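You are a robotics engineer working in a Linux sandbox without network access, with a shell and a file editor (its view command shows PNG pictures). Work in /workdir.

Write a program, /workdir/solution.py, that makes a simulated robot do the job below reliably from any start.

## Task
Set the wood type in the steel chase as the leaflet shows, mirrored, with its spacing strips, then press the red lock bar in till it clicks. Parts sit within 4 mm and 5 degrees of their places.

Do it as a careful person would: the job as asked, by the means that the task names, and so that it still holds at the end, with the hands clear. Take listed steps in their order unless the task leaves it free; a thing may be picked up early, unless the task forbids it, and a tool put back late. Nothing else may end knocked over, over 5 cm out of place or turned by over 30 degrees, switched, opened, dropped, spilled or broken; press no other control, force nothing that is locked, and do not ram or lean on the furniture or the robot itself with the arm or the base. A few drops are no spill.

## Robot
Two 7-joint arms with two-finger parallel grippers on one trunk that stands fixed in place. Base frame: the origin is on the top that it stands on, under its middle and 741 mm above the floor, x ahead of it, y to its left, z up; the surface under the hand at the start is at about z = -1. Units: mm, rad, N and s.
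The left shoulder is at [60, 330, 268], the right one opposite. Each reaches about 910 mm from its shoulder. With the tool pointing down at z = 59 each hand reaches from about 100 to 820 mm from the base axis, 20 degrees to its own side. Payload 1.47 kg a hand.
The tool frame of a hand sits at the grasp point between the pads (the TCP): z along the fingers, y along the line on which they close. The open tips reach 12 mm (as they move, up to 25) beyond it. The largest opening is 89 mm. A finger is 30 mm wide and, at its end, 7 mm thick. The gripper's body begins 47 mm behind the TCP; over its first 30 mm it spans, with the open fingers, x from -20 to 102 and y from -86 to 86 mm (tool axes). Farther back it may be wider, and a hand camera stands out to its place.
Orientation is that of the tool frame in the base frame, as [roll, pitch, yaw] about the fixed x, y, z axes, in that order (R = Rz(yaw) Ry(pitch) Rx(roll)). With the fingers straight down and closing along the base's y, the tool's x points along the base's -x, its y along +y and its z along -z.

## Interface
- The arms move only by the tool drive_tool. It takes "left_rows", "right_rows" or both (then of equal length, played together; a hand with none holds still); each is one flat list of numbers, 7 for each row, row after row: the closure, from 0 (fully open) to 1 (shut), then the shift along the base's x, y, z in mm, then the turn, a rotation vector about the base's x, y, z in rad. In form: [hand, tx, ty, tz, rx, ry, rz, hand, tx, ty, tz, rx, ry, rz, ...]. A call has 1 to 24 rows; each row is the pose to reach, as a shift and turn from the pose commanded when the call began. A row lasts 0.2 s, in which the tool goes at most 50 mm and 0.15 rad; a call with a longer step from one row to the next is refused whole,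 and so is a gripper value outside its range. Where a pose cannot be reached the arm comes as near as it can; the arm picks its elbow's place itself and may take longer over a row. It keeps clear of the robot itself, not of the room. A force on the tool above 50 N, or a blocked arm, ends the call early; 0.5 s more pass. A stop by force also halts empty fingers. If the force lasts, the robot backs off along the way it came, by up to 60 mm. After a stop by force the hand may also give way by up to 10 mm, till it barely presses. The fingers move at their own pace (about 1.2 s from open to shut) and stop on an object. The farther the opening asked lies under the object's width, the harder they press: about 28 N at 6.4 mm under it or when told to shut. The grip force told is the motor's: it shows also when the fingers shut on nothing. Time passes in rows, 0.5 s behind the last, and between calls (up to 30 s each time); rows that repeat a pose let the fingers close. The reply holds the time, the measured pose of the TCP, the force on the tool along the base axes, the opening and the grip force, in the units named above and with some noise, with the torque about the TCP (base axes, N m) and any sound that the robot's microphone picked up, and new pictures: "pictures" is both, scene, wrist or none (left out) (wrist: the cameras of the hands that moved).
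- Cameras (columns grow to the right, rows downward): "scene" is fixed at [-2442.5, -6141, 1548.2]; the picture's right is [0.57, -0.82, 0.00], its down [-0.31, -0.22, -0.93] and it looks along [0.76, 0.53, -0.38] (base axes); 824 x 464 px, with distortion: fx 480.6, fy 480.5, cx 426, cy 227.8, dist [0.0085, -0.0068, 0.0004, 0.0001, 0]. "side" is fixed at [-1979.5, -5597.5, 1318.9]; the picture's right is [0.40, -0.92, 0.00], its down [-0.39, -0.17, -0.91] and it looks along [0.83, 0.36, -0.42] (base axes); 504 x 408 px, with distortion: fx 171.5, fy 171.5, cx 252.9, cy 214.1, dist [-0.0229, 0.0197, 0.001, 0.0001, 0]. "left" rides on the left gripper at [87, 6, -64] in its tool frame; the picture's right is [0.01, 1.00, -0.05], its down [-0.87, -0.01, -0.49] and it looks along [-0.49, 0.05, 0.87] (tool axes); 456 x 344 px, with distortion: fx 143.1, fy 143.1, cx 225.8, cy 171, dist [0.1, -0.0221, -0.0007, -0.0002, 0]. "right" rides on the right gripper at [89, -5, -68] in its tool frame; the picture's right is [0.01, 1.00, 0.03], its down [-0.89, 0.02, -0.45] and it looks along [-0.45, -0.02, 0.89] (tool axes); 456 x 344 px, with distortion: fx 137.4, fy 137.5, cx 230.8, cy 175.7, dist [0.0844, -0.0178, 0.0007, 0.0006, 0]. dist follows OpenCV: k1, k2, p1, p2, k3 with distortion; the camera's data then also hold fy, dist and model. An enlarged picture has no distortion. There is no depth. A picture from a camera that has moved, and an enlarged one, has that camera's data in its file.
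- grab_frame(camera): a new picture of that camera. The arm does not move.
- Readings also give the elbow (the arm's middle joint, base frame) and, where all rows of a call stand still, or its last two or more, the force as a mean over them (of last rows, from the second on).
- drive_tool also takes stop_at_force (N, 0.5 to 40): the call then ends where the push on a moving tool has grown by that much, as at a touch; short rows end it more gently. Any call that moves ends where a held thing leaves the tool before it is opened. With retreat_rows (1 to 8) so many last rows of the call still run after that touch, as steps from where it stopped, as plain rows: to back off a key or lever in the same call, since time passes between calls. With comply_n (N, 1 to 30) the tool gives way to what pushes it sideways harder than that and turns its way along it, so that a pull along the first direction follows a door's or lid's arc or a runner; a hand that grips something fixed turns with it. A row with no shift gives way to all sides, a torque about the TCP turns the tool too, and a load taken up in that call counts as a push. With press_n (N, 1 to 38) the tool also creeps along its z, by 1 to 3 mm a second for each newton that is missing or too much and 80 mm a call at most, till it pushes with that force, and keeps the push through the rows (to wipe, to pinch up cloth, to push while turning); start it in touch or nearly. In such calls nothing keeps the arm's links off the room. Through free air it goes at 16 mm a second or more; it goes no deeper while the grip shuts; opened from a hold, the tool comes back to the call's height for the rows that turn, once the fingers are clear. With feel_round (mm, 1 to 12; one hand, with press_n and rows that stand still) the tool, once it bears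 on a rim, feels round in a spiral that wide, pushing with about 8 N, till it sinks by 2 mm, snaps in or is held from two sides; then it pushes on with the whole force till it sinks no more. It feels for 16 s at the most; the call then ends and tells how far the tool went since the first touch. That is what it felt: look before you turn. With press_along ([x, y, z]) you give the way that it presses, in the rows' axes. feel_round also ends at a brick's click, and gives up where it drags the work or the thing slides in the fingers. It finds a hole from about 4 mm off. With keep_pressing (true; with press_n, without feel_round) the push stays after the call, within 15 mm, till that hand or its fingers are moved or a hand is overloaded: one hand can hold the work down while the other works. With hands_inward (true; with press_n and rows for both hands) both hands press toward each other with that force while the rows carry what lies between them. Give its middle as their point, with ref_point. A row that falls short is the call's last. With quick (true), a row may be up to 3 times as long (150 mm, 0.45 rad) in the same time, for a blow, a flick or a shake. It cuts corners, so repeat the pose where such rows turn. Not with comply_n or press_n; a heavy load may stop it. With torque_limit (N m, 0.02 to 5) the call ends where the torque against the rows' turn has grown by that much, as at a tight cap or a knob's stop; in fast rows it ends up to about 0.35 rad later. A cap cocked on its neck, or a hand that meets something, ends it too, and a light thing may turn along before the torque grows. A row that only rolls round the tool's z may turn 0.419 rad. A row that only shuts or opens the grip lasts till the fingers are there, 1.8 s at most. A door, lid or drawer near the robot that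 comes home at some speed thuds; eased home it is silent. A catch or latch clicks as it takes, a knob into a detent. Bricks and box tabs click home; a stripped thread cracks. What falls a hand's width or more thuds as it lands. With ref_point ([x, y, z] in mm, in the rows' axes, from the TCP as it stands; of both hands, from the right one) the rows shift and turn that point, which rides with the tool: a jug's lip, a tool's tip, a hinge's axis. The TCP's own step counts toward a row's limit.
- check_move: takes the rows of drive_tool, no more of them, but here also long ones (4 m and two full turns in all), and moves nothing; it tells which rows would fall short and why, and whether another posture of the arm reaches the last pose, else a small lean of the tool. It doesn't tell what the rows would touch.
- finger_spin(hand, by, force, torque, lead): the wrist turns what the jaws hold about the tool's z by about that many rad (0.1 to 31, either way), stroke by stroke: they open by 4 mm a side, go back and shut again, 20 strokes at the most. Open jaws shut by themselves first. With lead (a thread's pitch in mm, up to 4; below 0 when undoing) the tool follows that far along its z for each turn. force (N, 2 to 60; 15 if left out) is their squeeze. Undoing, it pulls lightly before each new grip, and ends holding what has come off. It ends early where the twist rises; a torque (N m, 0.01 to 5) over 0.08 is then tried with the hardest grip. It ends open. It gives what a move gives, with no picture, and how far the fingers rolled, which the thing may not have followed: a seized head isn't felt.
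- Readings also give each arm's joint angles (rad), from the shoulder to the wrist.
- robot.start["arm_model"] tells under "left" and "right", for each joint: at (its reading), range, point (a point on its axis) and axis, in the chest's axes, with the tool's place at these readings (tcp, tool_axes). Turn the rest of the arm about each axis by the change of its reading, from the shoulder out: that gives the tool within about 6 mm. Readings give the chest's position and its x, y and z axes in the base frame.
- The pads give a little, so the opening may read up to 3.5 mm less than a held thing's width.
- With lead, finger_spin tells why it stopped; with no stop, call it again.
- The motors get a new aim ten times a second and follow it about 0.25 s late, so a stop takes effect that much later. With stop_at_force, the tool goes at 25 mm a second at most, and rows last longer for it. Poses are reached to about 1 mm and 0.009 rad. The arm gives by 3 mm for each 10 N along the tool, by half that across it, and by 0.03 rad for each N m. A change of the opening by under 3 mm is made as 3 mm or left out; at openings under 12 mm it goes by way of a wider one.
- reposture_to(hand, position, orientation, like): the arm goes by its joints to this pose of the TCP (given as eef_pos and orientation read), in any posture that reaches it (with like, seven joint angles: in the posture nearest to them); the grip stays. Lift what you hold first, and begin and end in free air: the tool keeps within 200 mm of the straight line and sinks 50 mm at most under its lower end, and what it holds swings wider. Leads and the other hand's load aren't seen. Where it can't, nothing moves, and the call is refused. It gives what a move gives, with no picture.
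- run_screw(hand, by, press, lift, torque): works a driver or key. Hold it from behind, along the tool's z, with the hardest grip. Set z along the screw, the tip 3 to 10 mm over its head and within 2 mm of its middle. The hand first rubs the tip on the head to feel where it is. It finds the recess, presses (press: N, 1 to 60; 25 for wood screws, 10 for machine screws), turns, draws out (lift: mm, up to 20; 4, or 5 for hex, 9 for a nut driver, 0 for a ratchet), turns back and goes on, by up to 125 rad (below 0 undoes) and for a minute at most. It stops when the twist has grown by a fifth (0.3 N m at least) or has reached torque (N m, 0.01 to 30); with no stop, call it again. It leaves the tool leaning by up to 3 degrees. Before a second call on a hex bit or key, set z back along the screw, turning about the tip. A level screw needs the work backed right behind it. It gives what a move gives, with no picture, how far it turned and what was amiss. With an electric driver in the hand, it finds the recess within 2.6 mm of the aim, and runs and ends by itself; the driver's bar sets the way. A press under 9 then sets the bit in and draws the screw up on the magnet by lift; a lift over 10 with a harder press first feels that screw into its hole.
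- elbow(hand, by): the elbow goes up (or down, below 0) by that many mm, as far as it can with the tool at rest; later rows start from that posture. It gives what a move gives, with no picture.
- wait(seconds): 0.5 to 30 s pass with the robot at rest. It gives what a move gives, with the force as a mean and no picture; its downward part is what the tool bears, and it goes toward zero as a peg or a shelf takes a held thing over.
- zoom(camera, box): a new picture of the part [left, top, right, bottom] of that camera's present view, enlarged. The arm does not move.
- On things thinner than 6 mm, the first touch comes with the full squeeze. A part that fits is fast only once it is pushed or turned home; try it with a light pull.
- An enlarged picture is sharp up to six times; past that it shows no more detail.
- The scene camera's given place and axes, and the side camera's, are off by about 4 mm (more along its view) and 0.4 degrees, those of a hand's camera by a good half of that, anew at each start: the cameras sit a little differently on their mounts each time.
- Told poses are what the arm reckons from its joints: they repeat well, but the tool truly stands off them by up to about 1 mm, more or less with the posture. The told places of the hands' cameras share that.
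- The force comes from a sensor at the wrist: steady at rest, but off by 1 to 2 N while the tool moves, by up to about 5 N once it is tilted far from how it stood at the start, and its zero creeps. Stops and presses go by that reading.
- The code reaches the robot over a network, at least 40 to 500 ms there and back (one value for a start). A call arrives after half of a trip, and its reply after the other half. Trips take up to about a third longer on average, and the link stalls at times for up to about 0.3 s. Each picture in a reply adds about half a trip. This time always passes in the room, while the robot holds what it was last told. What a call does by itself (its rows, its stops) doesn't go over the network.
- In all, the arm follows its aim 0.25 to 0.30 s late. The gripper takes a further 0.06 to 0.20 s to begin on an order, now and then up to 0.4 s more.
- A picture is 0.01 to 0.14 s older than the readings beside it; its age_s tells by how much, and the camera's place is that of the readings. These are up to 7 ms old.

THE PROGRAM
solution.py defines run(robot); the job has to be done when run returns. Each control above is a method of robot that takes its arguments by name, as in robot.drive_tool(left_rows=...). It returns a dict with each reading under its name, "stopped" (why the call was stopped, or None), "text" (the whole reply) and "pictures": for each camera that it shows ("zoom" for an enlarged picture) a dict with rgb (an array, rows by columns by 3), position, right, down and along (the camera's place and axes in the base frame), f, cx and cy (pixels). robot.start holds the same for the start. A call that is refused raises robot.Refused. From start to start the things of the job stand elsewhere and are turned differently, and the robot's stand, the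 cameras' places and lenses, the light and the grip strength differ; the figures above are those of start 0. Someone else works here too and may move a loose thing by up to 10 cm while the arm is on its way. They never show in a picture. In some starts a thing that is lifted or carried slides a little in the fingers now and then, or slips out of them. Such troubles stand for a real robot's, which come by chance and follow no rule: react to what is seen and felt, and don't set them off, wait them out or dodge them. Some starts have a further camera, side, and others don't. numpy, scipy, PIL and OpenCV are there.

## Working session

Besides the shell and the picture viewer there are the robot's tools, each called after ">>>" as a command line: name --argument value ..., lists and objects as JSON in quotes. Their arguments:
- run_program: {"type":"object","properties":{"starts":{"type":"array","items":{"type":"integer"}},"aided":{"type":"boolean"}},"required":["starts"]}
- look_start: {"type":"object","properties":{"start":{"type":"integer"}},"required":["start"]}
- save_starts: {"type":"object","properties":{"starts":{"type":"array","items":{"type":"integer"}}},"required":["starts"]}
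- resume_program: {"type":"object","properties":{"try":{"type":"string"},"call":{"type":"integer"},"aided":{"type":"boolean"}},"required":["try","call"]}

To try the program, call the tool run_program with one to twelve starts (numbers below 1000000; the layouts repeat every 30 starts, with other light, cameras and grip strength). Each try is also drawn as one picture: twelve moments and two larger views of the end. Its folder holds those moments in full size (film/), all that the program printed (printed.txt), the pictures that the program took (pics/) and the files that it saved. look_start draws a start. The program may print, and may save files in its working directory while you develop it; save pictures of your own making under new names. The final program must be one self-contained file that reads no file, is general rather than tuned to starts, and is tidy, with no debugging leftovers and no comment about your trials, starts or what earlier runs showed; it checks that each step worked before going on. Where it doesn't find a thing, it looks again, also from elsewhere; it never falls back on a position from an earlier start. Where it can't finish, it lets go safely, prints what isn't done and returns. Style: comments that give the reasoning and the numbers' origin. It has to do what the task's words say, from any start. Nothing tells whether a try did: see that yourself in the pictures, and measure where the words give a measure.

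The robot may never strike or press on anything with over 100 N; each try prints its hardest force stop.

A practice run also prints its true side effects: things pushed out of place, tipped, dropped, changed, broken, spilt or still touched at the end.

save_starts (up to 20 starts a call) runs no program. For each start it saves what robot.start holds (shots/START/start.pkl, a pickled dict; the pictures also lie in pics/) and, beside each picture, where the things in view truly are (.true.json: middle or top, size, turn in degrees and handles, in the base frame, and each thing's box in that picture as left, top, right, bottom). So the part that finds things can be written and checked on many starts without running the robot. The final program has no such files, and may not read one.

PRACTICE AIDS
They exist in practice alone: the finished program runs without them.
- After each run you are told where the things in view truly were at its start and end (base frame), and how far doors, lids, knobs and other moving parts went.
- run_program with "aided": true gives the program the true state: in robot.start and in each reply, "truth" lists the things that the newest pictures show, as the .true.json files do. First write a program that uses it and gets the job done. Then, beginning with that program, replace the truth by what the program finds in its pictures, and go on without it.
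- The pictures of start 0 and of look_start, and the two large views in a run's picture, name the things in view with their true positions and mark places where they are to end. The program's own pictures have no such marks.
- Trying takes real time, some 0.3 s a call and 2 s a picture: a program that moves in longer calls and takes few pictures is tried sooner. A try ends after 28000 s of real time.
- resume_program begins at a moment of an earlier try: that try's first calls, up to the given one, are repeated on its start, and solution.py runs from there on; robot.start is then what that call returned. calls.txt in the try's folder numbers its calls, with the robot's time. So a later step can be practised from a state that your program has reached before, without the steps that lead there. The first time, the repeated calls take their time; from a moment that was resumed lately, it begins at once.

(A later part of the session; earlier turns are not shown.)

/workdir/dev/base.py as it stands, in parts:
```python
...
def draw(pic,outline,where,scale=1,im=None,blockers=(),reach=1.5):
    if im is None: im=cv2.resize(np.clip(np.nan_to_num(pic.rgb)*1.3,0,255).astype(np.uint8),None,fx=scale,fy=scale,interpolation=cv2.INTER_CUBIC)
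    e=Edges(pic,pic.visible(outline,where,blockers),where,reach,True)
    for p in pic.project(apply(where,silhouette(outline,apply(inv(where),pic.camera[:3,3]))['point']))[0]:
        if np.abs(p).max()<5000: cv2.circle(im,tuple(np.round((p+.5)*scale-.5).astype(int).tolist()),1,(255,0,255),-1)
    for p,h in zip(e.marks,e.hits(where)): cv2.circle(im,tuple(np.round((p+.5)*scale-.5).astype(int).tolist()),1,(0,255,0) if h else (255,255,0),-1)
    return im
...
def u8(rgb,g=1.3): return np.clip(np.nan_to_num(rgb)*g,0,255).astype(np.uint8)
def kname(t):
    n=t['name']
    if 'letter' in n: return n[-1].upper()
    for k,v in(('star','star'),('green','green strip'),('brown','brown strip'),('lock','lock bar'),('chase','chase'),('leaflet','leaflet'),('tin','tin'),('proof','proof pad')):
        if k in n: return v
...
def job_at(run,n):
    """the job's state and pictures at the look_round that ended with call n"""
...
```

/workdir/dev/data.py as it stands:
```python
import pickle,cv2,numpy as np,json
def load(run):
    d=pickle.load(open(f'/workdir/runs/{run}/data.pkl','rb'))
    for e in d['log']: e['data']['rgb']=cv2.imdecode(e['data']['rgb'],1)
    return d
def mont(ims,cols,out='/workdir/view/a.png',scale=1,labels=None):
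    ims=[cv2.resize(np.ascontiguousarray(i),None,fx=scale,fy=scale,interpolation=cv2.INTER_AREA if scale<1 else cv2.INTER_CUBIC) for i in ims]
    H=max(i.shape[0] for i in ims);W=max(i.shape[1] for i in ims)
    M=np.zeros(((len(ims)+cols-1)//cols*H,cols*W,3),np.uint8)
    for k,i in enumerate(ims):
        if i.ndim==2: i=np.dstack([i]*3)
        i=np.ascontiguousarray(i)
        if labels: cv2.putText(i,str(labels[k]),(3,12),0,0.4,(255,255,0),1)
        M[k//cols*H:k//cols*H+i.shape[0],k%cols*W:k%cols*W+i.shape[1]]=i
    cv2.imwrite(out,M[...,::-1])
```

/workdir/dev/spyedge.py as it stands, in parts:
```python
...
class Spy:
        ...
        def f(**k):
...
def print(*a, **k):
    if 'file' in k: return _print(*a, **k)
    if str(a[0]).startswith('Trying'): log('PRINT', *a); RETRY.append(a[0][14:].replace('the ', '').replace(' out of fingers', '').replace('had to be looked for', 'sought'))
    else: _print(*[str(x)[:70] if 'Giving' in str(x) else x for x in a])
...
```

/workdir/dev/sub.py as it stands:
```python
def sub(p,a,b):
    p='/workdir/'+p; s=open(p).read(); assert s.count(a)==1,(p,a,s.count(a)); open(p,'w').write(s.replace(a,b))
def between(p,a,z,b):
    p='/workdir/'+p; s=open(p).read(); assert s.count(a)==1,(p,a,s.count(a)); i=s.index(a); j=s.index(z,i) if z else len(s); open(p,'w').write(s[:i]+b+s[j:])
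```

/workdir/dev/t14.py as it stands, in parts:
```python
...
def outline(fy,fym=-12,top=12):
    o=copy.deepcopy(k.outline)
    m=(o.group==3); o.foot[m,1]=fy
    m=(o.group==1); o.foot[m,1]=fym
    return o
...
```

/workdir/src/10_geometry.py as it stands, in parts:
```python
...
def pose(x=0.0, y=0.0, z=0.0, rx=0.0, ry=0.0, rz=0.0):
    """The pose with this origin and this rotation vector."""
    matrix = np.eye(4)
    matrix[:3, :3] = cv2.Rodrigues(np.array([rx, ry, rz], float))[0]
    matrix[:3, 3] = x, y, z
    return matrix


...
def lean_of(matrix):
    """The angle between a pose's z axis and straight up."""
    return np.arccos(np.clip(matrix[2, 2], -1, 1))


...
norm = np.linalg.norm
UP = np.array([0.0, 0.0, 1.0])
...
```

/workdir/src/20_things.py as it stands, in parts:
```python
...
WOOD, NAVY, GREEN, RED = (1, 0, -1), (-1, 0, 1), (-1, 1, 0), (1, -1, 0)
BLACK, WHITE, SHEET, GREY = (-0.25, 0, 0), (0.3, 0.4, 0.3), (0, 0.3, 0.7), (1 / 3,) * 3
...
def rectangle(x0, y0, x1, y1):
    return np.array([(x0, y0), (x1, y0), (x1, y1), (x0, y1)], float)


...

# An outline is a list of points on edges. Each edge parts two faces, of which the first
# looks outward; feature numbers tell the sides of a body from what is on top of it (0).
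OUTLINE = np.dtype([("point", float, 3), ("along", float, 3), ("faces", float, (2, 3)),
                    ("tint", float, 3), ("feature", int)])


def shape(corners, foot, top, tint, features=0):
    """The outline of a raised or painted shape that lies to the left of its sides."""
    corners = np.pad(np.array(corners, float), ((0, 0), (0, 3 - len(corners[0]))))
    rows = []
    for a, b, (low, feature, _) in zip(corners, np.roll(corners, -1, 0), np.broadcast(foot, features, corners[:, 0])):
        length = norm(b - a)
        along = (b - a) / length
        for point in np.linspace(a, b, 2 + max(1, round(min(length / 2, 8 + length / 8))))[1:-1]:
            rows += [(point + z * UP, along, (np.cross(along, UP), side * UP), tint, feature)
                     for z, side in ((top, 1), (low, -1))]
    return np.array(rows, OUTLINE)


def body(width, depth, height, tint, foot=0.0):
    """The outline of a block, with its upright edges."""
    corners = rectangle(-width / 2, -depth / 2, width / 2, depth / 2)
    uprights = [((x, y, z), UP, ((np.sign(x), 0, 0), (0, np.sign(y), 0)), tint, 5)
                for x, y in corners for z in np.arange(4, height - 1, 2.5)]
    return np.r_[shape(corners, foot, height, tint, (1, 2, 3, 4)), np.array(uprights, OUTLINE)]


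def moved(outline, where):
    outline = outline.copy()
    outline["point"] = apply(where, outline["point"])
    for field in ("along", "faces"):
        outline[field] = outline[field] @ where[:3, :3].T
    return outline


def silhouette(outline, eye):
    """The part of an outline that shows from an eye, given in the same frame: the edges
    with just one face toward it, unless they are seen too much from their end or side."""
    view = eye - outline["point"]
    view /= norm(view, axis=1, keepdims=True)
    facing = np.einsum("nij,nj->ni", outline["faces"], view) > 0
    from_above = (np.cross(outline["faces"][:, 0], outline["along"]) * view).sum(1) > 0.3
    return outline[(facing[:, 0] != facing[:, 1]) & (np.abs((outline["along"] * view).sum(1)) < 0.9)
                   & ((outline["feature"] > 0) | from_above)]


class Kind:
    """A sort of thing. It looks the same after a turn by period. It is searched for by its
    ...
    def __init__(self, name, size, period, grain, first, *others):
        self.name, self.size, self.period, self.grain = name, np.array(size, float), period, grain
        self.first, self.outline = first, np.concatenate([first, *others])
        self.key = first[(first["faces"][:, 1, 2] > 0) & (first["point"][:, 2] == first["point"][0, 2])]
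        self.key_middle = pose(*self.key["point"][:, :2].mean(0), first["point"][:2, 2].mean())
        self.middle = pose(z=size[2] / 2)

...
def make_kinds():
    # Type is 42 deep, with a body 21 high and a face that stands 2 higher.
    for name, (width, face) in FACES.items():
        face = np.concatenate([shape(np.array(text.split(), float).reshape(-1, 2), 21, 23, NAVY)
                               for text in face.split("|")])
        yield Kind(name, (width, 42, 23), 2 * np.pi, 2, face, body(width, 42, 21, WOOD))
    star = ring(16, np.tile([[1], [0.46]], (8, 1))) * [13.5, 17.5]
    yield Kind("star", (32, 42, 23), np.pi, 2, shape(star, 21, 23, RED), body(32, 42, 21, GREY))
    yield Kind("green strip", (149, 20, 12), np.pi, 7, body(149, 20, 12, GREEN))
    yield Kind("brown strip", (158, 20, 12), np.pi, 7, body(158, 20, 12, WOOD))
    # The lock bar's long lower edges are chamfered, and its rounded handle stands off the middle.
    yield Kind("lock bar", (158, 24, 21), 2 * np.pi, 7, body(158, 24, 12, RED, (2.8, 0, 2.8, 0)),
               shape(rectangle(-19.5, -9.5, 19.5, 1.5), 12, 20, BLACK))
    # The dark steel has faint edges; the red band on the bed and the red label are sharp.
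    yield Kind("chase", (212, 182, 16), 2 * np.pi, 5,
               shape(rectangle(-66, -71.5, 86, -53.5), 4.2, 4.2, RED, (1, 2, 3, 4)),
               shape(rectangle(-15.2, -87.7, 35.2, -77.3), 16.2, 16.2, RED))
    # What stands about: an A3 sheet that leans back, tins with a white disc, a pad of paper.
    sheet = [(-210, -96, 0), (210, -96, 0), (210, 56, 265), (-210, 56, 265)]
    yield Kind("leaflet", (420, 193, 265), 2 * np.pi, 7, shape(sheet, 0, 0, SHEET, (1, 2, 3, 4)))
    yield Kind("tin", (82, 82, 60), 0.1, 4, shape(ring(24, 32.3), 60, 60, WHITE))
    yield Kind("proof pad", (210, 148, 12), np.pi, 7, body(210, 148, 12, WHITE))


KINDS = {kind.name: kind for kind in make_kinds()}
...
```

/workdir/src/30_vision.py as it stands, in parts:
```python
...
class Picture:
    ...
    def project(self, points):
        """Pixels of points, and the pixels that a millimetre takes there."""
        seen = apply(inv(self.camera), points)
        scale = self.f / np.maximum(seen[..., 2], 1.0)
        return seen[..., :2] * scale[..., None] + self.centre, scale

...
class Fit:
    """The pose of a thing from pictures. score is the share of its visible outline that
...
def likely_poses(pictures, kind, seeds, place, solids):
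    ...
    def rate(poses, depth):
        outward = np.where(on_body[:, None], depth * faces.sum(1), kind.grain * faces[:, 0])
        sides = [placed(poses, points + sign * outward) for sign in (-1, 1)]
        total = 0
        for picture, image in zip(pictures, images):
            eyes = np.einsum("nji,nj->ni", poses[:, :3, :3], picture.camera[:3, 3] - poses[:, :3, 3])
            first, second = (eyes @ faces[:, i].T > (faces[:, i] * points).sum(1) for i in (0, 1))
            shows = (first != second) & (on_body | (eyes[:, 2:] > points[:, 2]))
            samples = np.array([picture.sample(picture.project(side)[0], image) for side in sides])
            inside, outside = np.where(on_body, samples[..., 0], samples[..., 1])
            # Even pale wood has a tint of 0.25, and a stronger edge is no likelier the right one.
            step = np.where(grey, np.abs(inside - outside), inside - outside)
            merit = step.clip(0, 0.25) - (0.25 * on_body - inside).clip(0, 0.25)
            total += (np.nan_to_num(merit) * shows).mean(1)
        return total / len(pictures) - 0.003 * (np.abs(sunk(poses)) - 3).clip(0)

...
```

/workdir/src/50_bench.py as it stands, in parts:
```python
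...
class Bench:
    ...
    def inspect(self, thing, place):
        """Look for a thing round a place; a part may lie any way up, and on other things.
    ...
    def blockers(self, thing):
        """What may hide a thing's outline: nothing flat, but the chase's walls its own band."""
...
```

```bash
cd /workdir/dev; W=175 ./lg 022_start15 170 470 | grep -v "TROUBLE\|recognised\|search \|inspect " | head -150
```

```text
[170 300] . drive r 2 [280.3 -84.3 71.7] F [0.2 -0.5 -0.5] gap 0.0 
[172 301] sight r chase [319.7 -130. -3.84] [-0. 1. -831.] score 1.00 weak 1.00 seen 0.58 err [-0.29 0. 0.16] -0.6deg tilt 0 
[173 306] . drive r 19 [292.9 -101.9 30.9] F [-0.4 0. 0.1] gap 0.0 
[174 308] . drive r 10 [277.6 -85.2 30.7] F [-0.2 -0.4 0.1] gap 0.0 
[175 311] . drive r 12 [276.6 -84.1 30.6] F [1.1 -1.5 0. ] gap 0.0 stopped in row 10: the force
[176 312] . drive r 1 [278.8 -87.1 30.5] F [-0.3 -0.2 -0.1] gap 0.0 
[177 313] . drive r 3 [279. -87.1 82.7] F [-0.1 -0.4 -0.5] gap 0.0 
[178 313] sight r chase [319.86 -130.04 -4.12] [-0. 2. -831.] score 1.00 weak 1.00 seen 0.82 err [-0.13 -0.04 -0.12] -0.6deg tilt 0 
[179 313] sight r green strip [265.72 -71.16 -0.69] [0. 0. 739.] score 1.00 weak 1.00 seen 0.70 err [-0.27 -0.16 -0.69] -0.6deg tilt 0 MISFIT [0.01 -0.33 -0.69 0. 0.06]
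[179 313] pick brown strip
[179 313] grip right tilt 0.0 width 20 gap 33 [0 0 3]
[181 318] . drive r 2 [145.2 140.3 65.5] F [-0.1 -0.3 0.2] gap 32.6 
[182 318] sight r brown strip [149.71 141.79 -3.69] [0. -0. -734.] score 1.00 weak 1.00 seen 0.93 err [0.71 -0.21 0.31] -0.0deg tilt 0 
[183 323] . drive r 19 [150.1 141.9 24.5] F [0.1 0. 0.1] gap 32.6 
[184 325] . drive r 2 [150.2 141.9 24.5] F [0.4 0. -0.1] gap 20.1 
[185 325] held brown strip tips [0.49 0.16 3.16] axis [-0.43 0.07] yaw 6 score 1.00 weak 1.00 seen 0.44 err [-0.33 0.05 0.35] -0.2deg tilt 0
[186 327] . drive r 5 [149.7 141.6 66.5] F [-0.2 -0.1 -0.4] gap 20.1 
[190 334] . drive r 3 [144. -19.7 61.8] F [-0.1 0.1 -0.1] gap 20.1 
[191 335] . drive r 2 [144. -19.8 61.7] F [0.1 0.1 0. ] gap 32.0 
[191 335] DROP brown strip [125. 0. 35.39] [-542. 1309. -2042.]
[192 336] . drive r 1 [161.2 -37.7 67.5] F [0. -0.2 0.1] gap 32.0 
[192 336] PRINT Trying again: DROP brown.
[203 348] inspected brown strip False [103.55 20.38 6.14] [1492. 579. 579.] lean 1.60 score 0.95 ev 135 seen 0.71 err [-0.4 -0.05 1.42] 0.4deg tilt 90
[212 359] inspected brown strip True [103.41 20.71 6.14] [1493. 575. 575.] lean 1.58 score 0.97 ev 143 seen 0.70 err [-0.56 0.26 -0.04] 0.1deg tilt 90
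[212 359] pick brown strip
[212 359] grip right tilt 1.57 width 12.0 gap 25.0 [0. 0. 13.]
[213 363] . drive r 2 [103.6 20.5 166.1] F [-0.1 -0.3 0. ] gap 24.8 
[215 366] sight r brown strip [103.92 20.49 6.19] [1493. 574. 574.] score 1.00 weak 1.00 seen 0.70 err [-0.07 0.03 0.19] 0.1deg tilt 90 
[216 370] . drive r 19 [110.4 18.1 35.7] F [-0.3 -0.3 0.1] gap 24.8 
[217 372] . drive r 2 [110.4 18.1 35.6] F [-0.3 -0.5 0.2] gap 11.9 
[218 372] held brown strip tips [-0.46 5.01 6. ] axis [-139. -990.29] yaw -139 score 1.00 weak 1.00 seen 0.34 err [-0.05 -0.05 -0.05] -0.7deg tilt 90
[219 374] . drive r 5 [113.7 21.1 78.1] F [-0.5 -0.3 0. ] gap 11.9 
[219 374] set_aside right
[223 382] held brown strip tips [-0.3 5.65 5.88] axis [-90.34 -995.91] yaw -90 score 0.96 weak 0.96 seen 0.33 err [-0.91 0.12 -0.4 ] -2.7deg tilt 139
[224 386] . drive r 18 [223.4 123.1 29. ] F [-0.3 -0.7 2.1] gap 11.9 
[225 388] . drive r 2 [223.2 122.8 28.5] F [-0.4 -0.1 -0.3] gap 24.1 
[226 390] . drive r 6 [242.3 121. 70.4] F [-0.3 -0.1 0.1] gap 24.1 
[226 390] pick brown strip
[226 390] grip right tilt 0.0 width 20 gap 33 [0 0 3]
[229 396] . drive r 2 [200.1 125.3 66.4] F [0.1 -0.5 -0.4] gap 33.3 
[230 396] sight r brown strip [208.64 125.37 -5.16] [1. 1. -1531.] score 1.00 weak 1.00 seen 0.93 err [-0.36 0.37 -1.16] -0.7deg tilt 180 
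[231 401] . drive r 21 [208.2 125.5 23.1] F [-0.2 -0.2 -0.3] gap 33.3 
[232 403] . drive r 2 [208.2 125.6 23.3] F [-0.3 -0.4 -0.1] gap 20.1 
[233 403] held brown strip tips [-0.73 -0.01 3.72] axis [-8.99 -0.14] yaw -10 score 1.00 weak 1.00 seen 0.43 err [0.27 -0.06 -1.41] -0.5deg tilt 180
[234 405] . drive r 5 [208.7 125.5 64.9] F [-0.3 -0.2 -0.3] gap 20.1 
[234 405] set_in right brown strip
[236 407] sight r chase [320.16 -129.76 -3.35] [1. 1. -835.] score 1.00 weak 1.00 seen 0.95 err [0.16 0.23 0.65] -0.9deg tilt 0 
[237 407] held brown strip tips [-0.33 -0.27 3.56] axis [-14.4 -0.15] yaw -11 score 1.00 weak 1.00 seen 0.48 err [-0.7 -0.26 -1.7 ] -1.0deg tilt 177
[238 412] . drive r 20 [360.2 -106.7 30.4] F [-0.4 -0.2 -0.6] gap 20.1 
[239 413] . drive r 2 [360.2 -106.8 30.4] F [-0.4 -0.4 -0.5] gap 26.9 
[240 415] . drive r 5 [360.4 -107.8 73. ] F [-0.3 -0.1 0.2] gap 26.9 
[241 415] sight r chase [320.41 -129.75 -3.58] [1. 1. -836.] score 1.00 weak 1.00 seen 0.97 err [0.41 0.24 0.42] -0.9deg tilt 0 
[242 415] sight r brown strip [360.45 -106.61 -0.65] [0. 0. -835.] score 1.00 weak 1.00 seen 0.93 err [-0.55 0.39 -0.65] -0.8deg tilt 180 MISFIT [-0.33 -19.77 -1.1 0.06 0.07]
[242 415] push_home brown strip
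[243 417] . drive r 2 [360.4 -107.8 72.7] F [-0.1 -0.2 0.1] gap 0.0 
[245 418] sight r chase [320.22 -129.95 -3.44] [2. 1. -836.] score 1.00 weak 1.00 seen 0.97 err [0.22 0.03 0.56] -0.9deg tilt 0 
[246 422] . drive r 19 [345. -120.7 30.9] F [-0.6 -0.5 0.5] gap 0.0 
[247 425] . drive r 10 [360.6 -105.9 31.5] F [-0.1 -0.3 0.1] gap 0.0 
[248 428] . drive r 12 [362.8 -104.7 31. ] F [-1.5 -1. -0.2] gap 0.0 stopped in row 12: the force
[249 429] . drive r 1 [358.9 -107.2 31.1] F [-0.2 -0.2 -0.3] gap 0.0 
[250 430] . drive r 3 [359.4 -107.4 83.1] F [-0.4 -0.2 -0.4] gap 0.0 
[251 430] sight r chase [320.19 -129.71 -3.58] [1. 1. -836.] score 1.00 weak 1.00 seen 0.97 err [0.2 0.28 0.42] -0.9deg tilt 0 
[252 430] sight r brown strip [374.49 -93.79 -0.11] [0. -0. -837.] score 0.96 weak 0.95 seen 0.70 err [-0.52 0.21 -0.11] -1.0deg tilt 180 MISFIT [-0.23 -0.64 -0.55 -0.1 0.1 ]
[252 430] pick lock bar
[252 430] grip right tilt 0.0 width 12 gap 20 [0 -4 15]
[254 437] . drive r 2 [490.8 -516.5 77.5] F [-0.7 -0.2 0.3] gap 20.1 
[255 437] sight r lock bar [495.69 -516.41 -3.81] [0. 1. -1867.] score 1.00 weak 1.00 seen 0.86 err [-0.31 -0.43 -0.31] 0.0deg tilt 0 
[256 441] . drive r 19 [491.5 -515.4 35.9] F [-0.1 -0.3 0. ] gap 20.1 
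[257 443] . drive r 2 [491.7 -515.5 35.9] F [-0.4 0.5 0.7] gap 11.9 
[258 443] held lock bar tips [0.19 -4.12 14.83] axis [5.22 2.34] yaw 8 score 1.00 weak 1.00 seen 0.51 err [-0.38 0.43 -0.36] -0.4deg tilt 0
[259 445] . drive r 5 [492.3 -515.3 78.3] F [-0.9 -0.3 -1.6] gap 11.9 
[264 455] . drive r 3 [151.9 122.8 59.4] F [-0.1 -0.5 -1.6] gap 11.9 
[265 456] . drive r 2 [151.4 122.9 59.8] F [-0.4 -0.1 -0.1] gap 23.5 
[265 456] DROP lock bar [125. 150. 26.32] [-542. 1309. -2042.]
[266 457] . drive r 1 [168.8 106.4 65.4] F [0. -0.8 -0.3] gap 23.5 
[266 457] PRINT Trying again: DROP lock .
[277 469] inspected lock bar True [134.86 138.42 -3.86] [-0. -0. -2413.] lean 0.05 score 0.94 ev 275 seen 0.99 err [-0. 0.24 0.17] -0.3deg tilt 0
[277 469] pick lock bar
[277 469] grip right tilt 0.0 width 12 gap 20 [0 -4 15]
[278 472] . drive r 2 [168.9 106.4 166.1] F [-0.5 -0.4 0.2] gap 19.7 
[280 477] sight r lock bar [134.8 137.98 -4.14] [1. 1. -2413.] score 0.91 weak 0.76 seen 0.86 err [-0.21 -0.03 -0.64] -0.3deg tilt 0 
[281 482] . drive r 19 [132.2 140.9 35.9] F [-0.3 -0.5 0.1] gap 19.7 
[282 483] . drive r 2 [132.3 140.8 35.6] F [-0.1 -0.2 0.1] gap 11.9 
[283 483] held lock bar tips [-0.16 -4.13 14.8 ] axis [2.31 -0.17] yaw -4 score 1.00 weak 1.00 seen 0.50 err [-0.14 -0.39 -0.62] -0.3deg tilt 0
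[284 485] . drive r 5 [132.4 140.9 78.4] F [-0.6 -0.2 -1.3] gap 11.9 
[290 494] . drive r 3 [524.7 -239.7 61.2] F [-0.2 -0.3 -1.4] gap 11.9 
[291 496] . drive r 2 [524.7 -239.7 60.9] F [-0.2 -0.2 -0.3] gap 23.5 
[291 496] DROP lock bar [525. -200. 36.] [1140. 0. 0.]
[292 497] . drive r 1 [524.2 -263.5 66.7] F [0.2 -0.4 -0.7] gap 23.5 
[292 497] PRINT Trying again: DROP lock .
[303 508] inspected lock bar True [526.28 -223.18 8.14] [1570. -48. -48.] lean 1.62 score 0.64 ev 68 seen 0.90 err [0.63 0.34 -0.93] -0.5deg tilt 90
[303 508] pick lock bar
[303 508] grip right tilt 1.57 width 12.0 gap 25.0 [0. 0. 17.]
[305 515] . drive r 2 [525.9 -228.8 80. ] F [0.1 -0.4 0.1] gap 23.5 
[315 525] inspected lock bar True [523.62 -236.05 10.4 ] [58. 2076. 2295.] lean 1.47 score 0.83 ev 141 seen 0.60 err [-0.77 8.38 3.45] 179.6deg tilt 90
[315 525] PRINT Trying again: the lock bar had to be looked for.
[315 525] pick lock bar
[315 525] grip right tilt 1.57 width 12.0 gap 25.0 [0. 0. 17.]
[326 542] inspected lock bar True [524.21 -236.37 8.14] [66. 2191. 2191.] lean 1.46 score 0.84 ev 148 seen 0.70 err [-0.16 8.08 3.06] 179.6deg tilt 90
[326 542] PRINT Trying again: the lock bar had to be looked for.
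[326 542] pick lock bar
[326 542] grip right tilt 1.57 width 12.0 gap 25.0 [0. 0. 17.]
[337 559] inspected lock bar True [522.45 -236.09 10.38] [57. 2078. 2295.] lean 1.47 score 0.85 ev 143 seen 0.64 err [-1.95 8.35 3.42] 179.6deg tilt 90
[337 559] PRINT Trying again: the lock bar had to be looked for.
[337 559] pick lock bar
[337 559] grip right tilt 1.57 width 12.0 gap 25.0 [0. 0. 17.]
[348 575] inspected lock bar True [523.74 -236.32 10.82] [59. 2068. 2303.] lean 1.46 score 0.86 ev 153 seen 0.70 err [-0.64 8.1 3.95] 179.6deg tilt 90
[348 575] PRINT Trying again: the lock bar had to be looked for.
[348 575] pick lock bar
[348 575] grip right tilt 1.57 width 12.0 gap 25.0 [0. 0. 17.]
[350 581] sight r lock bar [523.74 -236.32 10.82] [59. 2068. 2303.] score 0.83 weak 0.75 seen 0.58 err [-0.64 8.1 3.95] 179.6deg tilt 90 
[351 586] . drive r 19 [523.6 -233.8 41.3] F [-0.5 -0.6 0.2] gap 23.5 
[352 588] . drive r 2 [524.7 -233.1 43.7] F [-0.7 -0.2 0.7] gap 3.7 stopped in row 2: the held thing left the tool
[353 589] . drive r 2 [524.7 -233. 43.6] F [-0.3 -0.5 -0.1] gap 24.5 
[354 591] . drive r 5 [524.3 -236. 85.4] F [-0.2 -0.2 0.3] gap 24.5 
[354 591] PRINT Trying again: the fingers missed the lock bar.
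[354 591] pick lock bar
[354 591] grip right tilt 1.57 width 12.0 gap 25.0 [0. 0. 17.]
[356 592] sight r lock bar [523.74 -236.32 10.82] [59. 2068. 2303.] score 0.83 weak 0.75 seen 0.58 err [-1.64 8.1 1.95] 179.6deg tilt 63 
[357 596] . drive r 19 [523.6 -233.1 41.3] F [-0.1 -0.7 -0.1] gap 24.5 
[358 598] . drive r 2 [524.1 -232.1 43.6] F [-1. 0.4 4.4] gap 3.1 
[359 600] . drive r 2 [524. -232. 43.7] F [0.1 -0.4 0.5] gap 25.2 
[360 602] . drive r 5 [524.2 -236.5 83.3] F [-0.1 -0.2 0. ] gap 25.2 
[360 602] PRINT Trying again: the fingers missed the lock bar.
[360 602] pick lock bar
[360 602] grip right tilt 1.57 width 12.0 gap 25.0 [0. 0. 17.]
[362 603] sight r lock bar [523.74 -236.32 10.82] [59. 2068. 2303.] score 0.83 weak 0.75 seen 0.58 err [-1.64 6.1 1.95] 179.6deg tilt 63 
[363 607] . drive r 19 [523.4 -233.7 40.9] F [-0.1 -0.1 0.2] gap 25.2 
[364 609] . drive r 2 [523.7 -232.8 43.7] F [-1.2 0.6 4.1] gap 4.8 
[365 611] . drive r 2 [523.6 -232.6 43.8] F [-0.2 -0.4 -0.1] gap 24.5 
[366 612] . drive r 5 [523.3 -236.8 82.9] F [0.2 -0.2 -0.1] gap 24.5 
[366 612] PRINT Trying again: the fingers missed the lock bar.
[366 612] pick lock bar
[366 612] grip right tilt 1.57 width 12.0 gap 25.0 [0. 0. 17.]
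[377 624] inspected lock bar True [526.61 -234.15 10.45] [-2147. 64. -37.] lean 2.15 score 0.80 ev 130 seen 0.69 err [1.15 6.63 -5.28] -0.4deg tilt 63
[377 624] PRINT Trying again: the lock bar had to be looked for.
[377 624] pick lock bar
[377 624] grip right tilt 1.57 width 12.0 gap 25.0 [-35. 0. 17.]
[380 630] sight r lock bar [521.76 -233.13 14.92] [-2147. 93. -17.] score 0.75 weak 0.00 seen 0.61 err [-3.73 7.64 -0.82] -1.2deg tilt 63 
[381 635] . drive r 20 [478.8 -206.5 41.4] F [-0.4 -0.4 0.3] gap 24.5 
[382 636] . drive r 2 [478.4 -206.5 41. ] F [-0.5 -0.6 0.5] gap 3.1 stopped in row 2: the held thing left the tool
[383 638] . drive r 2 [478.5 -206.7 41.1] F [-0.6 -0.3 0.5] gap 25.2 
[384 640] . drive r 5 [469.1 -193.7 82.9] F [-0.1 -0.3 0.1] gap 25.2 
[384 640] PRINT Trying again: the fingers missed the lock bar.
[384 640] pick lock bar
[384 640] grip right tilt 1.57 width 12.0 gap 25.0 [35. 0. 17.]
[398 657] inspected lock bar True [524.99 -239.7 8.14] [68. 2190. 2190.] lean 1.47 score 0.85 ev 158 seen 0.70 err [-0.36 8.75 3.14] 179.4deg tilt 90
[398 657] PRINT Trying again: the lock bar had to be looked for.
[398 657] pick lock bar
[398 657] grip right tilt 1.57 width 12.0 gap 25.0 [0. 0. 17.]
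```

```bash
cd /workdir/dev; cat t28.py; cat > t35.py <<'E'
from base import *
run=sys.argv[1]; ims=[]
for n in map(int,sys.argv[3:]):
    J,pics,d=job_at(run,n)
    th=next(t for t in J.things if t.name==sys.argv[2] and t.where is None)
    J.look_round=lambda p:pics; J.recognise=lambda p:None
    J.inspect(th,d['place'])
    t=[t for t in d['truth'] if kname(t)==th.name]
    print(n,th.where is not None and (th.where@th.kind.middle)[:3,3],th.where is not None and th.where[:3,2],[(x['centre'],x['yaw'],x['tilt']) for x in t])
    for p in pics:
        if th.where is None: ims.append(u8(p.rgb)); continue
        im=draw(p,th.kind.outline,th.where,2,blockers=J.blockers(th)); c=(p.project((th.where@th.kind.middle)[:3,3])[0]*2).astype(int)
        im=np.pad(im,((230,230),(230,230),(0,0))); ims.append(im[c[1]:c[1]+460,c[0]:c[0]+460])
mont(ims,3)
E
python t35.py 022_start15 "lock bar" 303 315 377
```

```text
# replay inspections offline: t28.py [hard|all] [part k/n]
from cases import *
import time
def test_cases(which):
    C=[];seen={}
    for run,n,name,t,place,w in all_cases():
        c,lean=(None,0) if t is None else (centre(name,t),lean_of(t))
        if run=='020_start17' and n>=697: c,lean=np.array([269,60,11.]),1.57
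        if run=='020_start11' and n==399: c,lean=np.array([261.85,-30.21,11.28]),2.54
        if c is None or norm(c[:2]-place[:2,3])>112: continue
        if run in('018_start7','020_start12') and n>300: continue
        hard=w is None or norm(centre(name,w)-c)>4
        hard|=name=='star'
        if which=='star' and name!='star': continue
        k=(run,name,tuple(np.round(c/15))); seen[k]=seen.get(k,0)+1
        if not hard and (seen[k]>2 or which=='hard'): continue
        C.append((run,n,name,c,lean,place,t))
    return C
def prepare(run,n,name,c):
    J,pics,d=job_at(run,n)
    L=[t for t in J.parts if t.name==name and t not in [s.part for s in J.filled()]]
    th=min(L,key=lambda t:-1 if t.where is None else norm(centre(name,t.where)-c))
    J.look_round=lambda place:pics; J.recognise=lambda p:None
    return J,pics,th
if __name__=='__main__':
    k,m=map(int,(sys.argv[2] if len(sys.argv)>2 else '0/1').split('/'))
    ok=tot=0;T=0
    for run,n,name,c,lean,place,t in test_cases(sys.argv[1])[k::m]:
        J,pics,th=prepare(run,n,name,c); th.where=None
        fits=[];old=J.measure; J.measure=lambda *a,**k:(fits.append(old(*a,**k)),fits[-1])[1]
        t0=time.process_time(); J.inspect(th,pose(*place[:3,3],rz=1)); dt=time.process_time()-t0; T+=dt
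        f=min(fits,key=lambda f:-f.evidence if th.where is None else norm(f.where-th.where)); e=norm(centre(name,f.where)-c); l=lean_of(f.where)
        if name.endswith('strip'): l=min(l,np.pi-l)
        good=th.where is not None and e<4 and abs(l-lean)<.25 and (t is None or name not in FACES or lean>1.3 or angle_between(t,f.where)<.3); ok+=good; tot+=1
        if not good or '-v' in sys.argv: print('ok  ' if good else 'MISS' if th.where is None else 'WRONG',run,n,name,f'off {norm(c[:2]-place[:2,3]):.0f} lean {lean:.2f} got {l:.2f} err {e:.1f} score {f.score:.2f} ev {f.evidence} {dt:.1f}s',flush=True)
    print(ok,'of',tot,f'{T/tot:.1f}s each')
303 [ 525.63 -233.66    8.14] [-0.06 -1.    0.  ] [([525.0, -234.0, 8.0], -3.0, 90)]
315 [ 524.23 -225.62   11.45] [0.06 0.99 0.1 ] [([525.0, -234.0, 8.0], -3.0, 90)]
377 [ 527.15 -225.37    4.72] [ 0.05  0.84 -0.55] [([526.0, -232.0, 10.0], -3.0, 63)]
```

View /workdir/view/a.png

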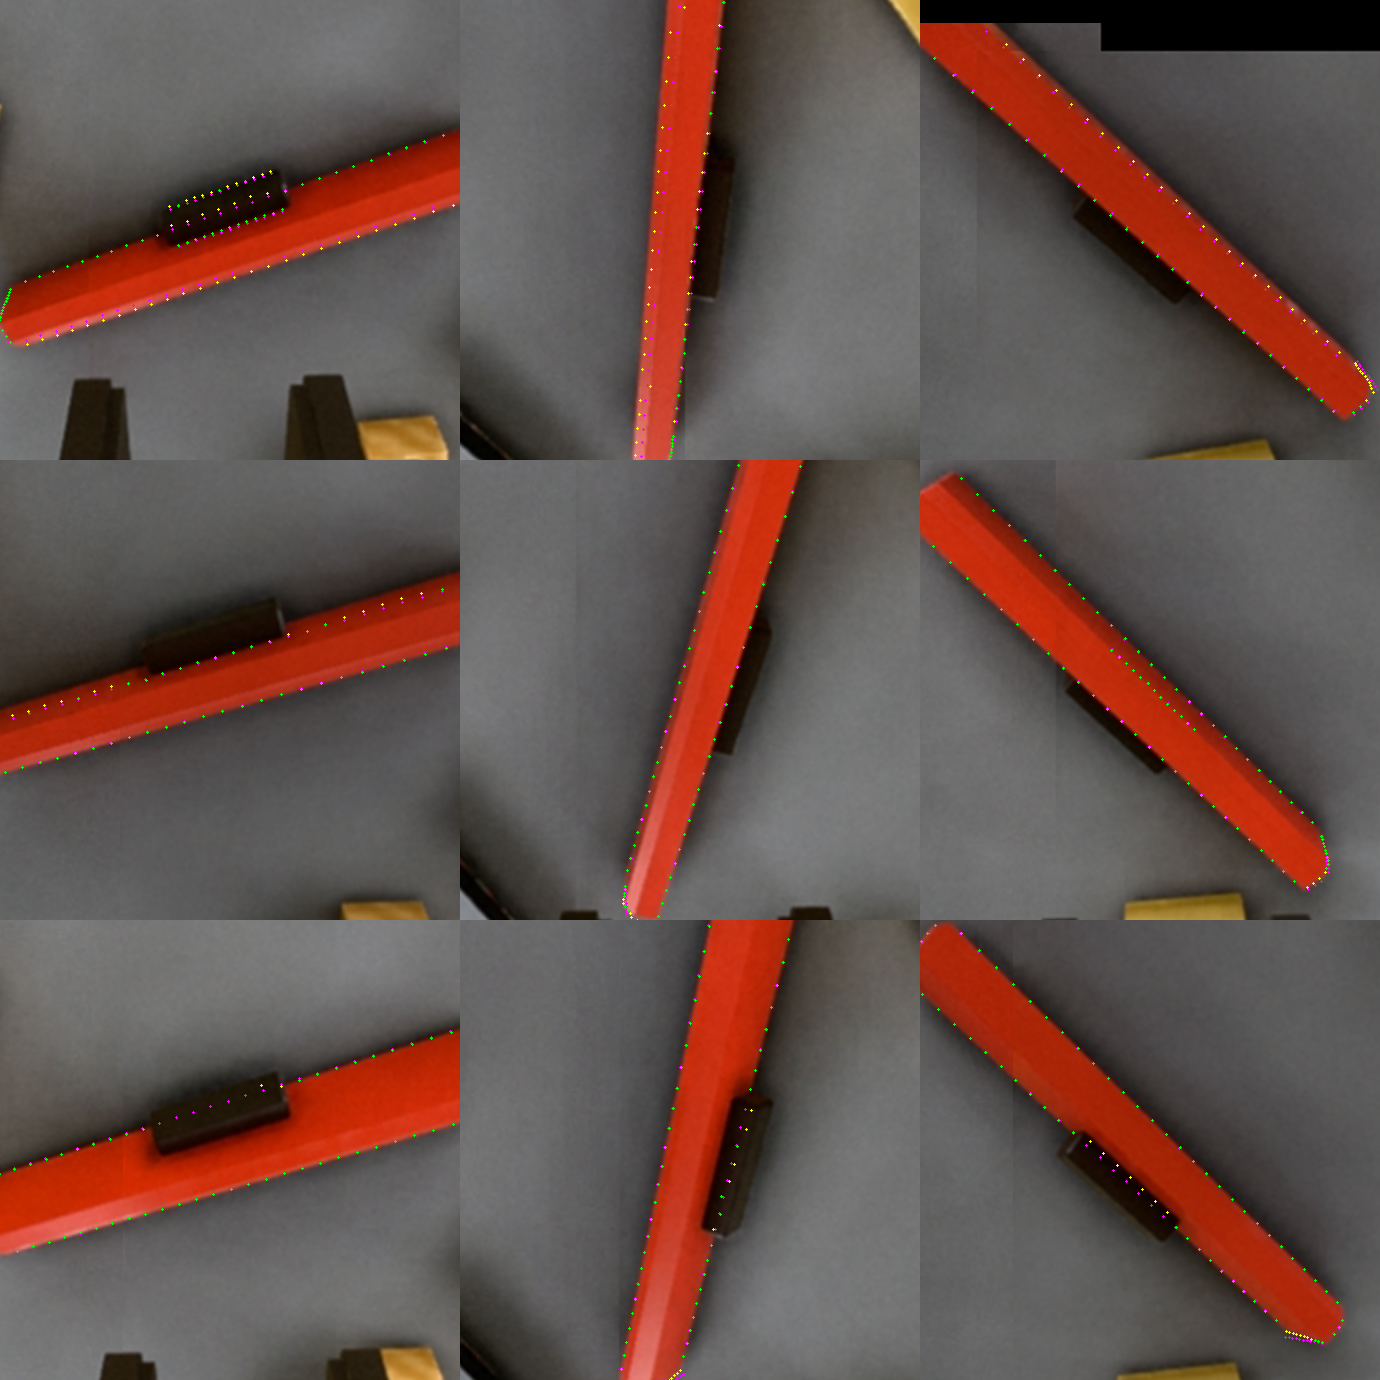

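```bash
cd /workdir; cp -r src /tmp/src_before_bar; cd dev; cat > /tmp/e.py <<'E'
from sub import *
between('src/20_things.py','# An outline is a list of points on edges.','def moved(outline','''# An outline is a list of points on edges. Each edge parts two faces, of which the first
# looks outward. Feature numbers tell the sides of a body from what is on top of it (0),
# and lowest is the sine of the flattest view from above in which the edge shows.
OUTLINE = np.dtype([("point", float, 3), ("along", float, 3), ("faces", float, (2, 3)),
                    ("tint", float, 3), ("feature", int), ("lowest", float)])
SIDES = (1, 2, 3, 4)


def shape(corners, foot, top, tint, features=(0,), lowest=(0.3, 0.3)):
    """The outline of a raised or painted shape that lies to the left of its sides."""
    corners = np.pad(np.array(corners, float), ((0, 0), (0, 3 - len(corners[0]))))
    rows = []
    for a, b, feature in zip(corners, np.roll(corners, -1, 0), itertools.cycle(features)):
        length = norm(b - a)
        along = (b - a) / length
        for point in np.linspace(a, b, 2 + max(1, round(min(length / 2, 8 + length / 8))))[1:-1]:
            rows += [(point + z * UP, along, (np.cross(along, UP), side * UP), tint, feature, sine)
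                     for z, side, sine in zip((top, foot), (1, -1), lowest)]
    return np.array(rows, OUTLINE)


def body(width, depth, height, tint):
    """The outline of a block, with its upright edges."""
    corners = rectangle(-width / 2, -depth / 2, width / 2, depth / 2)
    uprights = [((x, y, z), UP, ((np.sign(x), 0, 0), (0, np.sign(y), 0)), tint, 5, -1)
                for x, y in corners for z in np.arange(4, height - 1, 2.5)]
    return np.r_[shape(corners, 0, height, tint, SIDES, (-1, -1)), np.array(uprights, OUTLINE)]


def chamfered(outline, width, height):
    """The outline of a block whose long lower edges are cut off."""
    cut = (outline["point"][:, 2] == 0) & (outline["along"][:, 0] != 0)
    upper, lower, outward = outline[cut], outline[cut], outline["faces"][cut, 0]
    upper["point"] += height * UP
    lower["point"] -= width * outward
    upper["faces"][:, 1] = lower["faces"][:, 0] = (height * outward - width * UP) / np.hypot(width, height)
    return np.r_[outline[~cut], upper, lower]


''')
sub('src/20_things.py','''    from_above = (np.cross(outline["faces"][:, 0], outline["along"]) * view).sum(1) > 0.3
    return outline[(facing[:, 0] != facing[:, 1]) & (np.abs((outline["along"] * view).sum(1)) < 0.9)
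                   & ((outline["feature"] > 0) | from_above)]''','''    steep = (np.cross(outline["faces"][:, 0], outline["along"]) * view).sum(1) > outline["lowest"]
    return outline[(facing[:, 0] != facing[:, 1]) & (np.abs((outline["along"] * view).sum(1)) < 0.9) & steep]''')
sub('src/20_things.py','''first["point"][:2, 2].mean())''','''first["point"][(first["point"][:, :2] == first["point"][0, :2]).all(1), 2].mean())''')
sub('src/20_things.py','''    # The lock bar's long lower edges are chamfered, and its rounded handle stands off the middle.
    yield Kind("lock bar", (158, 24, 21), 2 * np.pi, 7, body(158, 24, 12, RED, (2.8, 0, 2.8, 0)),
               shape(rectangle(-19.5, -9.5, 19.5, 1.5), 12, 20, BLACK))''','''    # Only the lock bar's rounded handle, off its middle, tells which way round it lies.
    yield Kind("lock bar", (158, 24, 21), 2 * np.pi, 7, chamfered(body(158, 24, 12, RED), 2.5, 5),
               shape(rectangle(-19.5, -9.5, 19.5, 1.5), 12, 20, BLACK, lowest=(-0.5, 0)))''')
sub('src/20_things.py','4.2, 4.2, RED, (1, 2, 3, 4))','4.2, 4.2, RED, SIDES)')
sub('src/20_things.py','shape(sheet, 0, 0, SHEET, (1, 2, 3, 4))','shape(sheet, 0, 0, SHEET, SIDES, (-1, -1))')
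sub('src/30_vision.py','''            shows = (first != second) & (on_body | (eyes[:, 2:] > points[:, 2]))''','''            steep = eyes[:, 2:] - points[:, 2] > outline["lowest"].clip(None, 0) * norm(eyes, axis=1, keepdims=True)
            shows = (first != second) & (on_body | steep)''')
E
PYTHONPATH=. python /tmp/e.py; sed -n '/^def between/,$p' sub.py | head; grep -n "def moved" -B3 -A2 ../src/20_things.py
cat > t36.py <<'E'
from base import *
C=[]
for n,lean,c in((303,90,(525,-234,8)),(315,90,(525,-234,8)),(377,63,(526,-232,10))):
    J,pics,d=job_at('022_start15',n); w=pose(*c,rz=np.radians(-3))@pose(rx=np.radians(lean))@pose(z=-10.5); C.append((pics,w))
h=KINDS['lock bar'].outline; h=h[h['feature']==0]
for a,b in((1.5,3),(2,4),(2.5,5),(3,6),(3,5),(2.5,4),(2,5)):
    o=np.r_[chamfered(body(158,24,12,RED),a,b),h]
    F=[Fit(p,o,w,(5,5,5,.1,.1,.1),(4,2.5,1.5,1),glare=True) for p,w in C]
    print(a,b,[(round(f.score,2),int(f.evidence),round(np.degrees(lean_of(f.where)))) for f in F])
E
python t36.py | sed 's/np.float64//g'
```

```text
def between(p,a,z,b):
    p='/workdir/'+p; s=open(p).read(); assert s.count(a)==1,(p,a,s.count(a)); i=s.index(a); j=s.index(z,i) if z else len(s); open(p,'w').write(s[:i]+b+s[j:])
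82-    return np.r_[outline[~cut], upper, lower]
83-
84-
85:def moved(outline, where):
86-    outline = outline.copy()
87-    outline["point"] = apply(where, outline["point"])
1.5 3 [((0.82), 178, 90), ((0.87), 195, 90), ((0.85), 221, 64)]
2 4 [((0.81), 176, 90), ((0.86), 193, 90), ((0.84), 217, 63)]
2.5 5 [((0.79), 162, 90), ((0.85), 187, 90), ((0.83), 209, 63)]
3 6 [((0.76), 144, 89), ((0.84), 179, 90), ((0.7), 125, 62)]
3 5 [((0.76), 144, 89), ((0.84), 179, 90), ((0.7), 125, 62)]
2.5 4 [((0.79), 162, 90), ((0.85), 187, 90), ((0.83), 209, 63)]
2 5 [((0.81), 176, 90), ((0.86), 193, 90), ((0.84), 217, 63)]
```

```bash
cd /workdir/dev; cat > /tmp/e.py <<'E'
from sub import *
sub('src/20_things.py','''first["point"][(first["point"][:, :2] == first["point"][0, :2]).all(1), 2].mean())''','''first["point"][:2, 2].mean())''')
sub('src/20_things.py','''    return np.r_[outline[~cut], upper, lower]''','''    outline[cut] = upper
    return np.r_[outline, lower]''')
sub('src/20_things.py','RED), 2.5, 5)','RED), 1.7, 3.4)')
E
PYTHONPATH=. python /tmp/e.py; python t35.py 022_start15 "lock bar" 303 315 326 337 348 377 398; grep -h "inspected lock" ../runs/022_start{15,0,24}/log.txt | cut -c1-200 | head -30;  python t35.py 022_start15 "lock bar" 303 315 377 >/dev/null
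```

```text
303 [ 525.63 -233.9     8.14] [-0.06 -1.    0.  ] [([525.0, -234.0, 8.0], -3.0, 90)]
315 [ 524.85 -233.77    8.14] [-0.06 -1.    0.  ] [([525.0, -234.0, 8.0], -3.0, 90)]
326 [ 525.08 -233.97    8.14] [-0.06 -1.    0.  ] [([525.0, -234.0, 8.0], -3.0, 90)]
337 [ 525.14 -233.83    8.14] [-0.06 -1.    0.  ] [([525.0, -234.0, 8.0], -3.0, 90)]
348 [ 524.95 -233.95    8.14] [-0.06 -1.    0.  ] [([525.0, -234.0, 8.0], -3.0, 90)]
377 [ 526.73 -231.71    9.67] [-0.05 -0.9   0.44] [([526.0, -232.0, 10.0], -3.0, 63)]
398 [ 526.06 -237.38    8.14] [-0.06 -1.    0.  ] [([526.0, -238.0, 8.0], -3.0, 90)]
[277   469]   inspected lock bar True [134.86 138.42  -3.86] [   -0.    -0. -2413.] lean 0.05 score 0.94 ev 275 seen 0.99 err [-0.    0.24  0.17] -0.3deg tilt 0
[303   508]   inspected lock bar True [ 526.28 -223.18    8.14] [1570.  -48.  -48.] lean 1.62 score 0.64 ev 68 seen 0.90 err [ 0.63  0.34 -0.93] -0.5deg tilt 90
[315   525]    inspected lock bar True [ 523.62 -236.05   10.4 ] [  58. 2076. 2295.] lean 1.47 score 0.83 ev 141 seen 0.60 err [-0.77  8.38  3.45] 179.6deg tilt 90
[326   542]    inspected lock bar True [ 524.21 -236.37    8.14] [  66. 2191. 2191.] lean 1.46 score 0.84 ev 148 seen 0.70 err [-0.16  8.08  3.06] 179.6deg tilt 90
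[337   559]    inspected lock bar True [ 522.45 -236.09   10.38] [  57. 2078. 2295.] lean 1.47 score 0.85 ev 143 seen 0.64 err [-1.95  8.35  3.42] 179.6deg tilt 90
[348   575]    inspected lock bar True [ 523.74 -236.32   10.82] [  59. 2068. 2303.] lean 1.46 score 0.86 ev 153 seen 0.70 err [-0.64  8.1   3.95] 179.6deg tilt 90
[377   624]    inspected lock bar True [ 526.61 -234.15   10.45] [-2147.    64.   -37.] lean 2.15 score 0.80 ev 130 seen 0.69 err [ 1.15  6.63 -5.28] -0.4deg tilt 63
[398   657]    inspected lock bar True [ 524.99 -239.7     8.14] [  68. 2190. 2190.] lean 1.47 score 0.85 ev 158 seen 0.70 err [-0.36  8.75  3.14] 179.4deg tilt 90
[409   673]    inspected lock bar True [ 524.87 -239.7    10.51] [-1462.    44.   -53.] lean 1.46 score 0.85 ev 146 seen 0.60 err [-0.47  8.72  3.64] -0.6deg tilt 90
[420   690]    inspected lock bar True [ 524.8  -239.76   10.63] [  60. 2068. 2300.] lean 1.46 score 0.85 ev 159 seen 0.70 err [-0.56  8.66  3.74] 179.4deg tilt 90
[273   496]   inspected lock bar True [ 550.71 -468.59   19.2 ] [  332. -3110.  -162.] lean 3.04 score 0.83 ev 159 seen 0.69 err [-0.5   2.47  0.76] 0.2deg tilt 138
[285   514]    inspected lock bar True [ 550.72 -468.5    19.24] [  331. -3110.  -159.] lean 3.04 score 0.81 ev 154 seen 0.69 err [-0.5   2.54  0.8 ] 0.2deg tilt 138
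[320   588]    inspected lock bar True [445.53  50.11  19.77] [1953. 2379.  128.] lean 3.04 score 0.82 ev 157 seen 0.69 err [2.58 0.38 1.32] 0.3deg tilt 138
[332   610]    inspected lock bar True [450.54  51.07  17.63] [ 2014. -1650.  -541.] lean 2.51 score 0.83 ev 161 seen 0.69 err [ 0.46 -0.12  1.14] -179.7deg tilt 138
[399   748]   inspected lock bar True [388.25 -23.22  17.19] [1827. 1889.  634.] lean 2.50 score 0.81 ev 151 seen 0.69 err [-0.46  0.04  0.78] -180.0deg tilt 138
[408   761]    inspected lock bar True [388.15 -23.34  17.34] [-1875.  1814.  -599.] lean 2.50 score 0.81 ev 152 seen 0.69 err [-0.54 -0.06  0.96] 0.0deg tilt 138
[417   774]    inspected lock bar True [393.25 -23.13  19.5 ] [ 2209. -2129.  -117.] lean 3.04 score 0.80 ev 149 seen 0.69 err [-2.84 -0.11  1.06] 0.1deg tilt 138
[429   792]    inspected lock bar True [388.07 -23.3   17.4 ] [1828. 1889.  634.] lean 2.50 score 0.80 ev 146 seen 0.69 err [-0.65 -0.03  0.99] -180.0deg tilt 138
[438   806]    inspected lock bar True [393.36 -23.04  19.32] [-2133. -2211.    98.] lean 3.05 score 0.81 ev 152 seen 0.67 err [-2.62 -0.02  0.87] -179.9deg tilt 138
[487   908]    inspected lock bar True [431.13 -24.77  -0.76] [    0.     0. -1510.] lean 0.03 score 0.93 ev 309 seen 0.98 err [ 0.25  0.23 -0.19] -0.5deg tilt 0
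[511   948]   inspected lock bar True [219.82  52.06  -0.76] [   -0.    -0. -2414.] lean 0.03 score 0.92 ev 296 seen 0.99 err [-0.1  -0.03 -0.31] -0.3deg tilt 0
[308   586]   inspected lock bar True [312.85  91.62  -1.26] [   -0.    -0. -2361.] lean 0.02 score 0.95 ev 292 seen 1.00 err [-1.08  0.54  0.64] -0.3deg tilt 0
[333   632]   inspected lock bar True [355.26  75.2   -1.26] [   0.    0. 1576.] lean 0.02 score 0.97 ev 314 seen 1.00 err [-0.65  0.2   0.37] 0.3deg tilt 0
[361   688]   inspected lock bar True [408.25  99.46  -1.26] [   0.    0. 1531.] lean 0.02 score 0.95 ev 286 seen 1.00 err [-0.66  0.44  0.67] -0.3deg tilt 0
[377   715]   inspected lock bar True [416.79  99.17  -1.26] [   0.    0. 1426.] lean 0.04 score 0.86 ev 248 seen 1.00 err [-1.04  0.13  1.24] -0.3deg tilt 0
```

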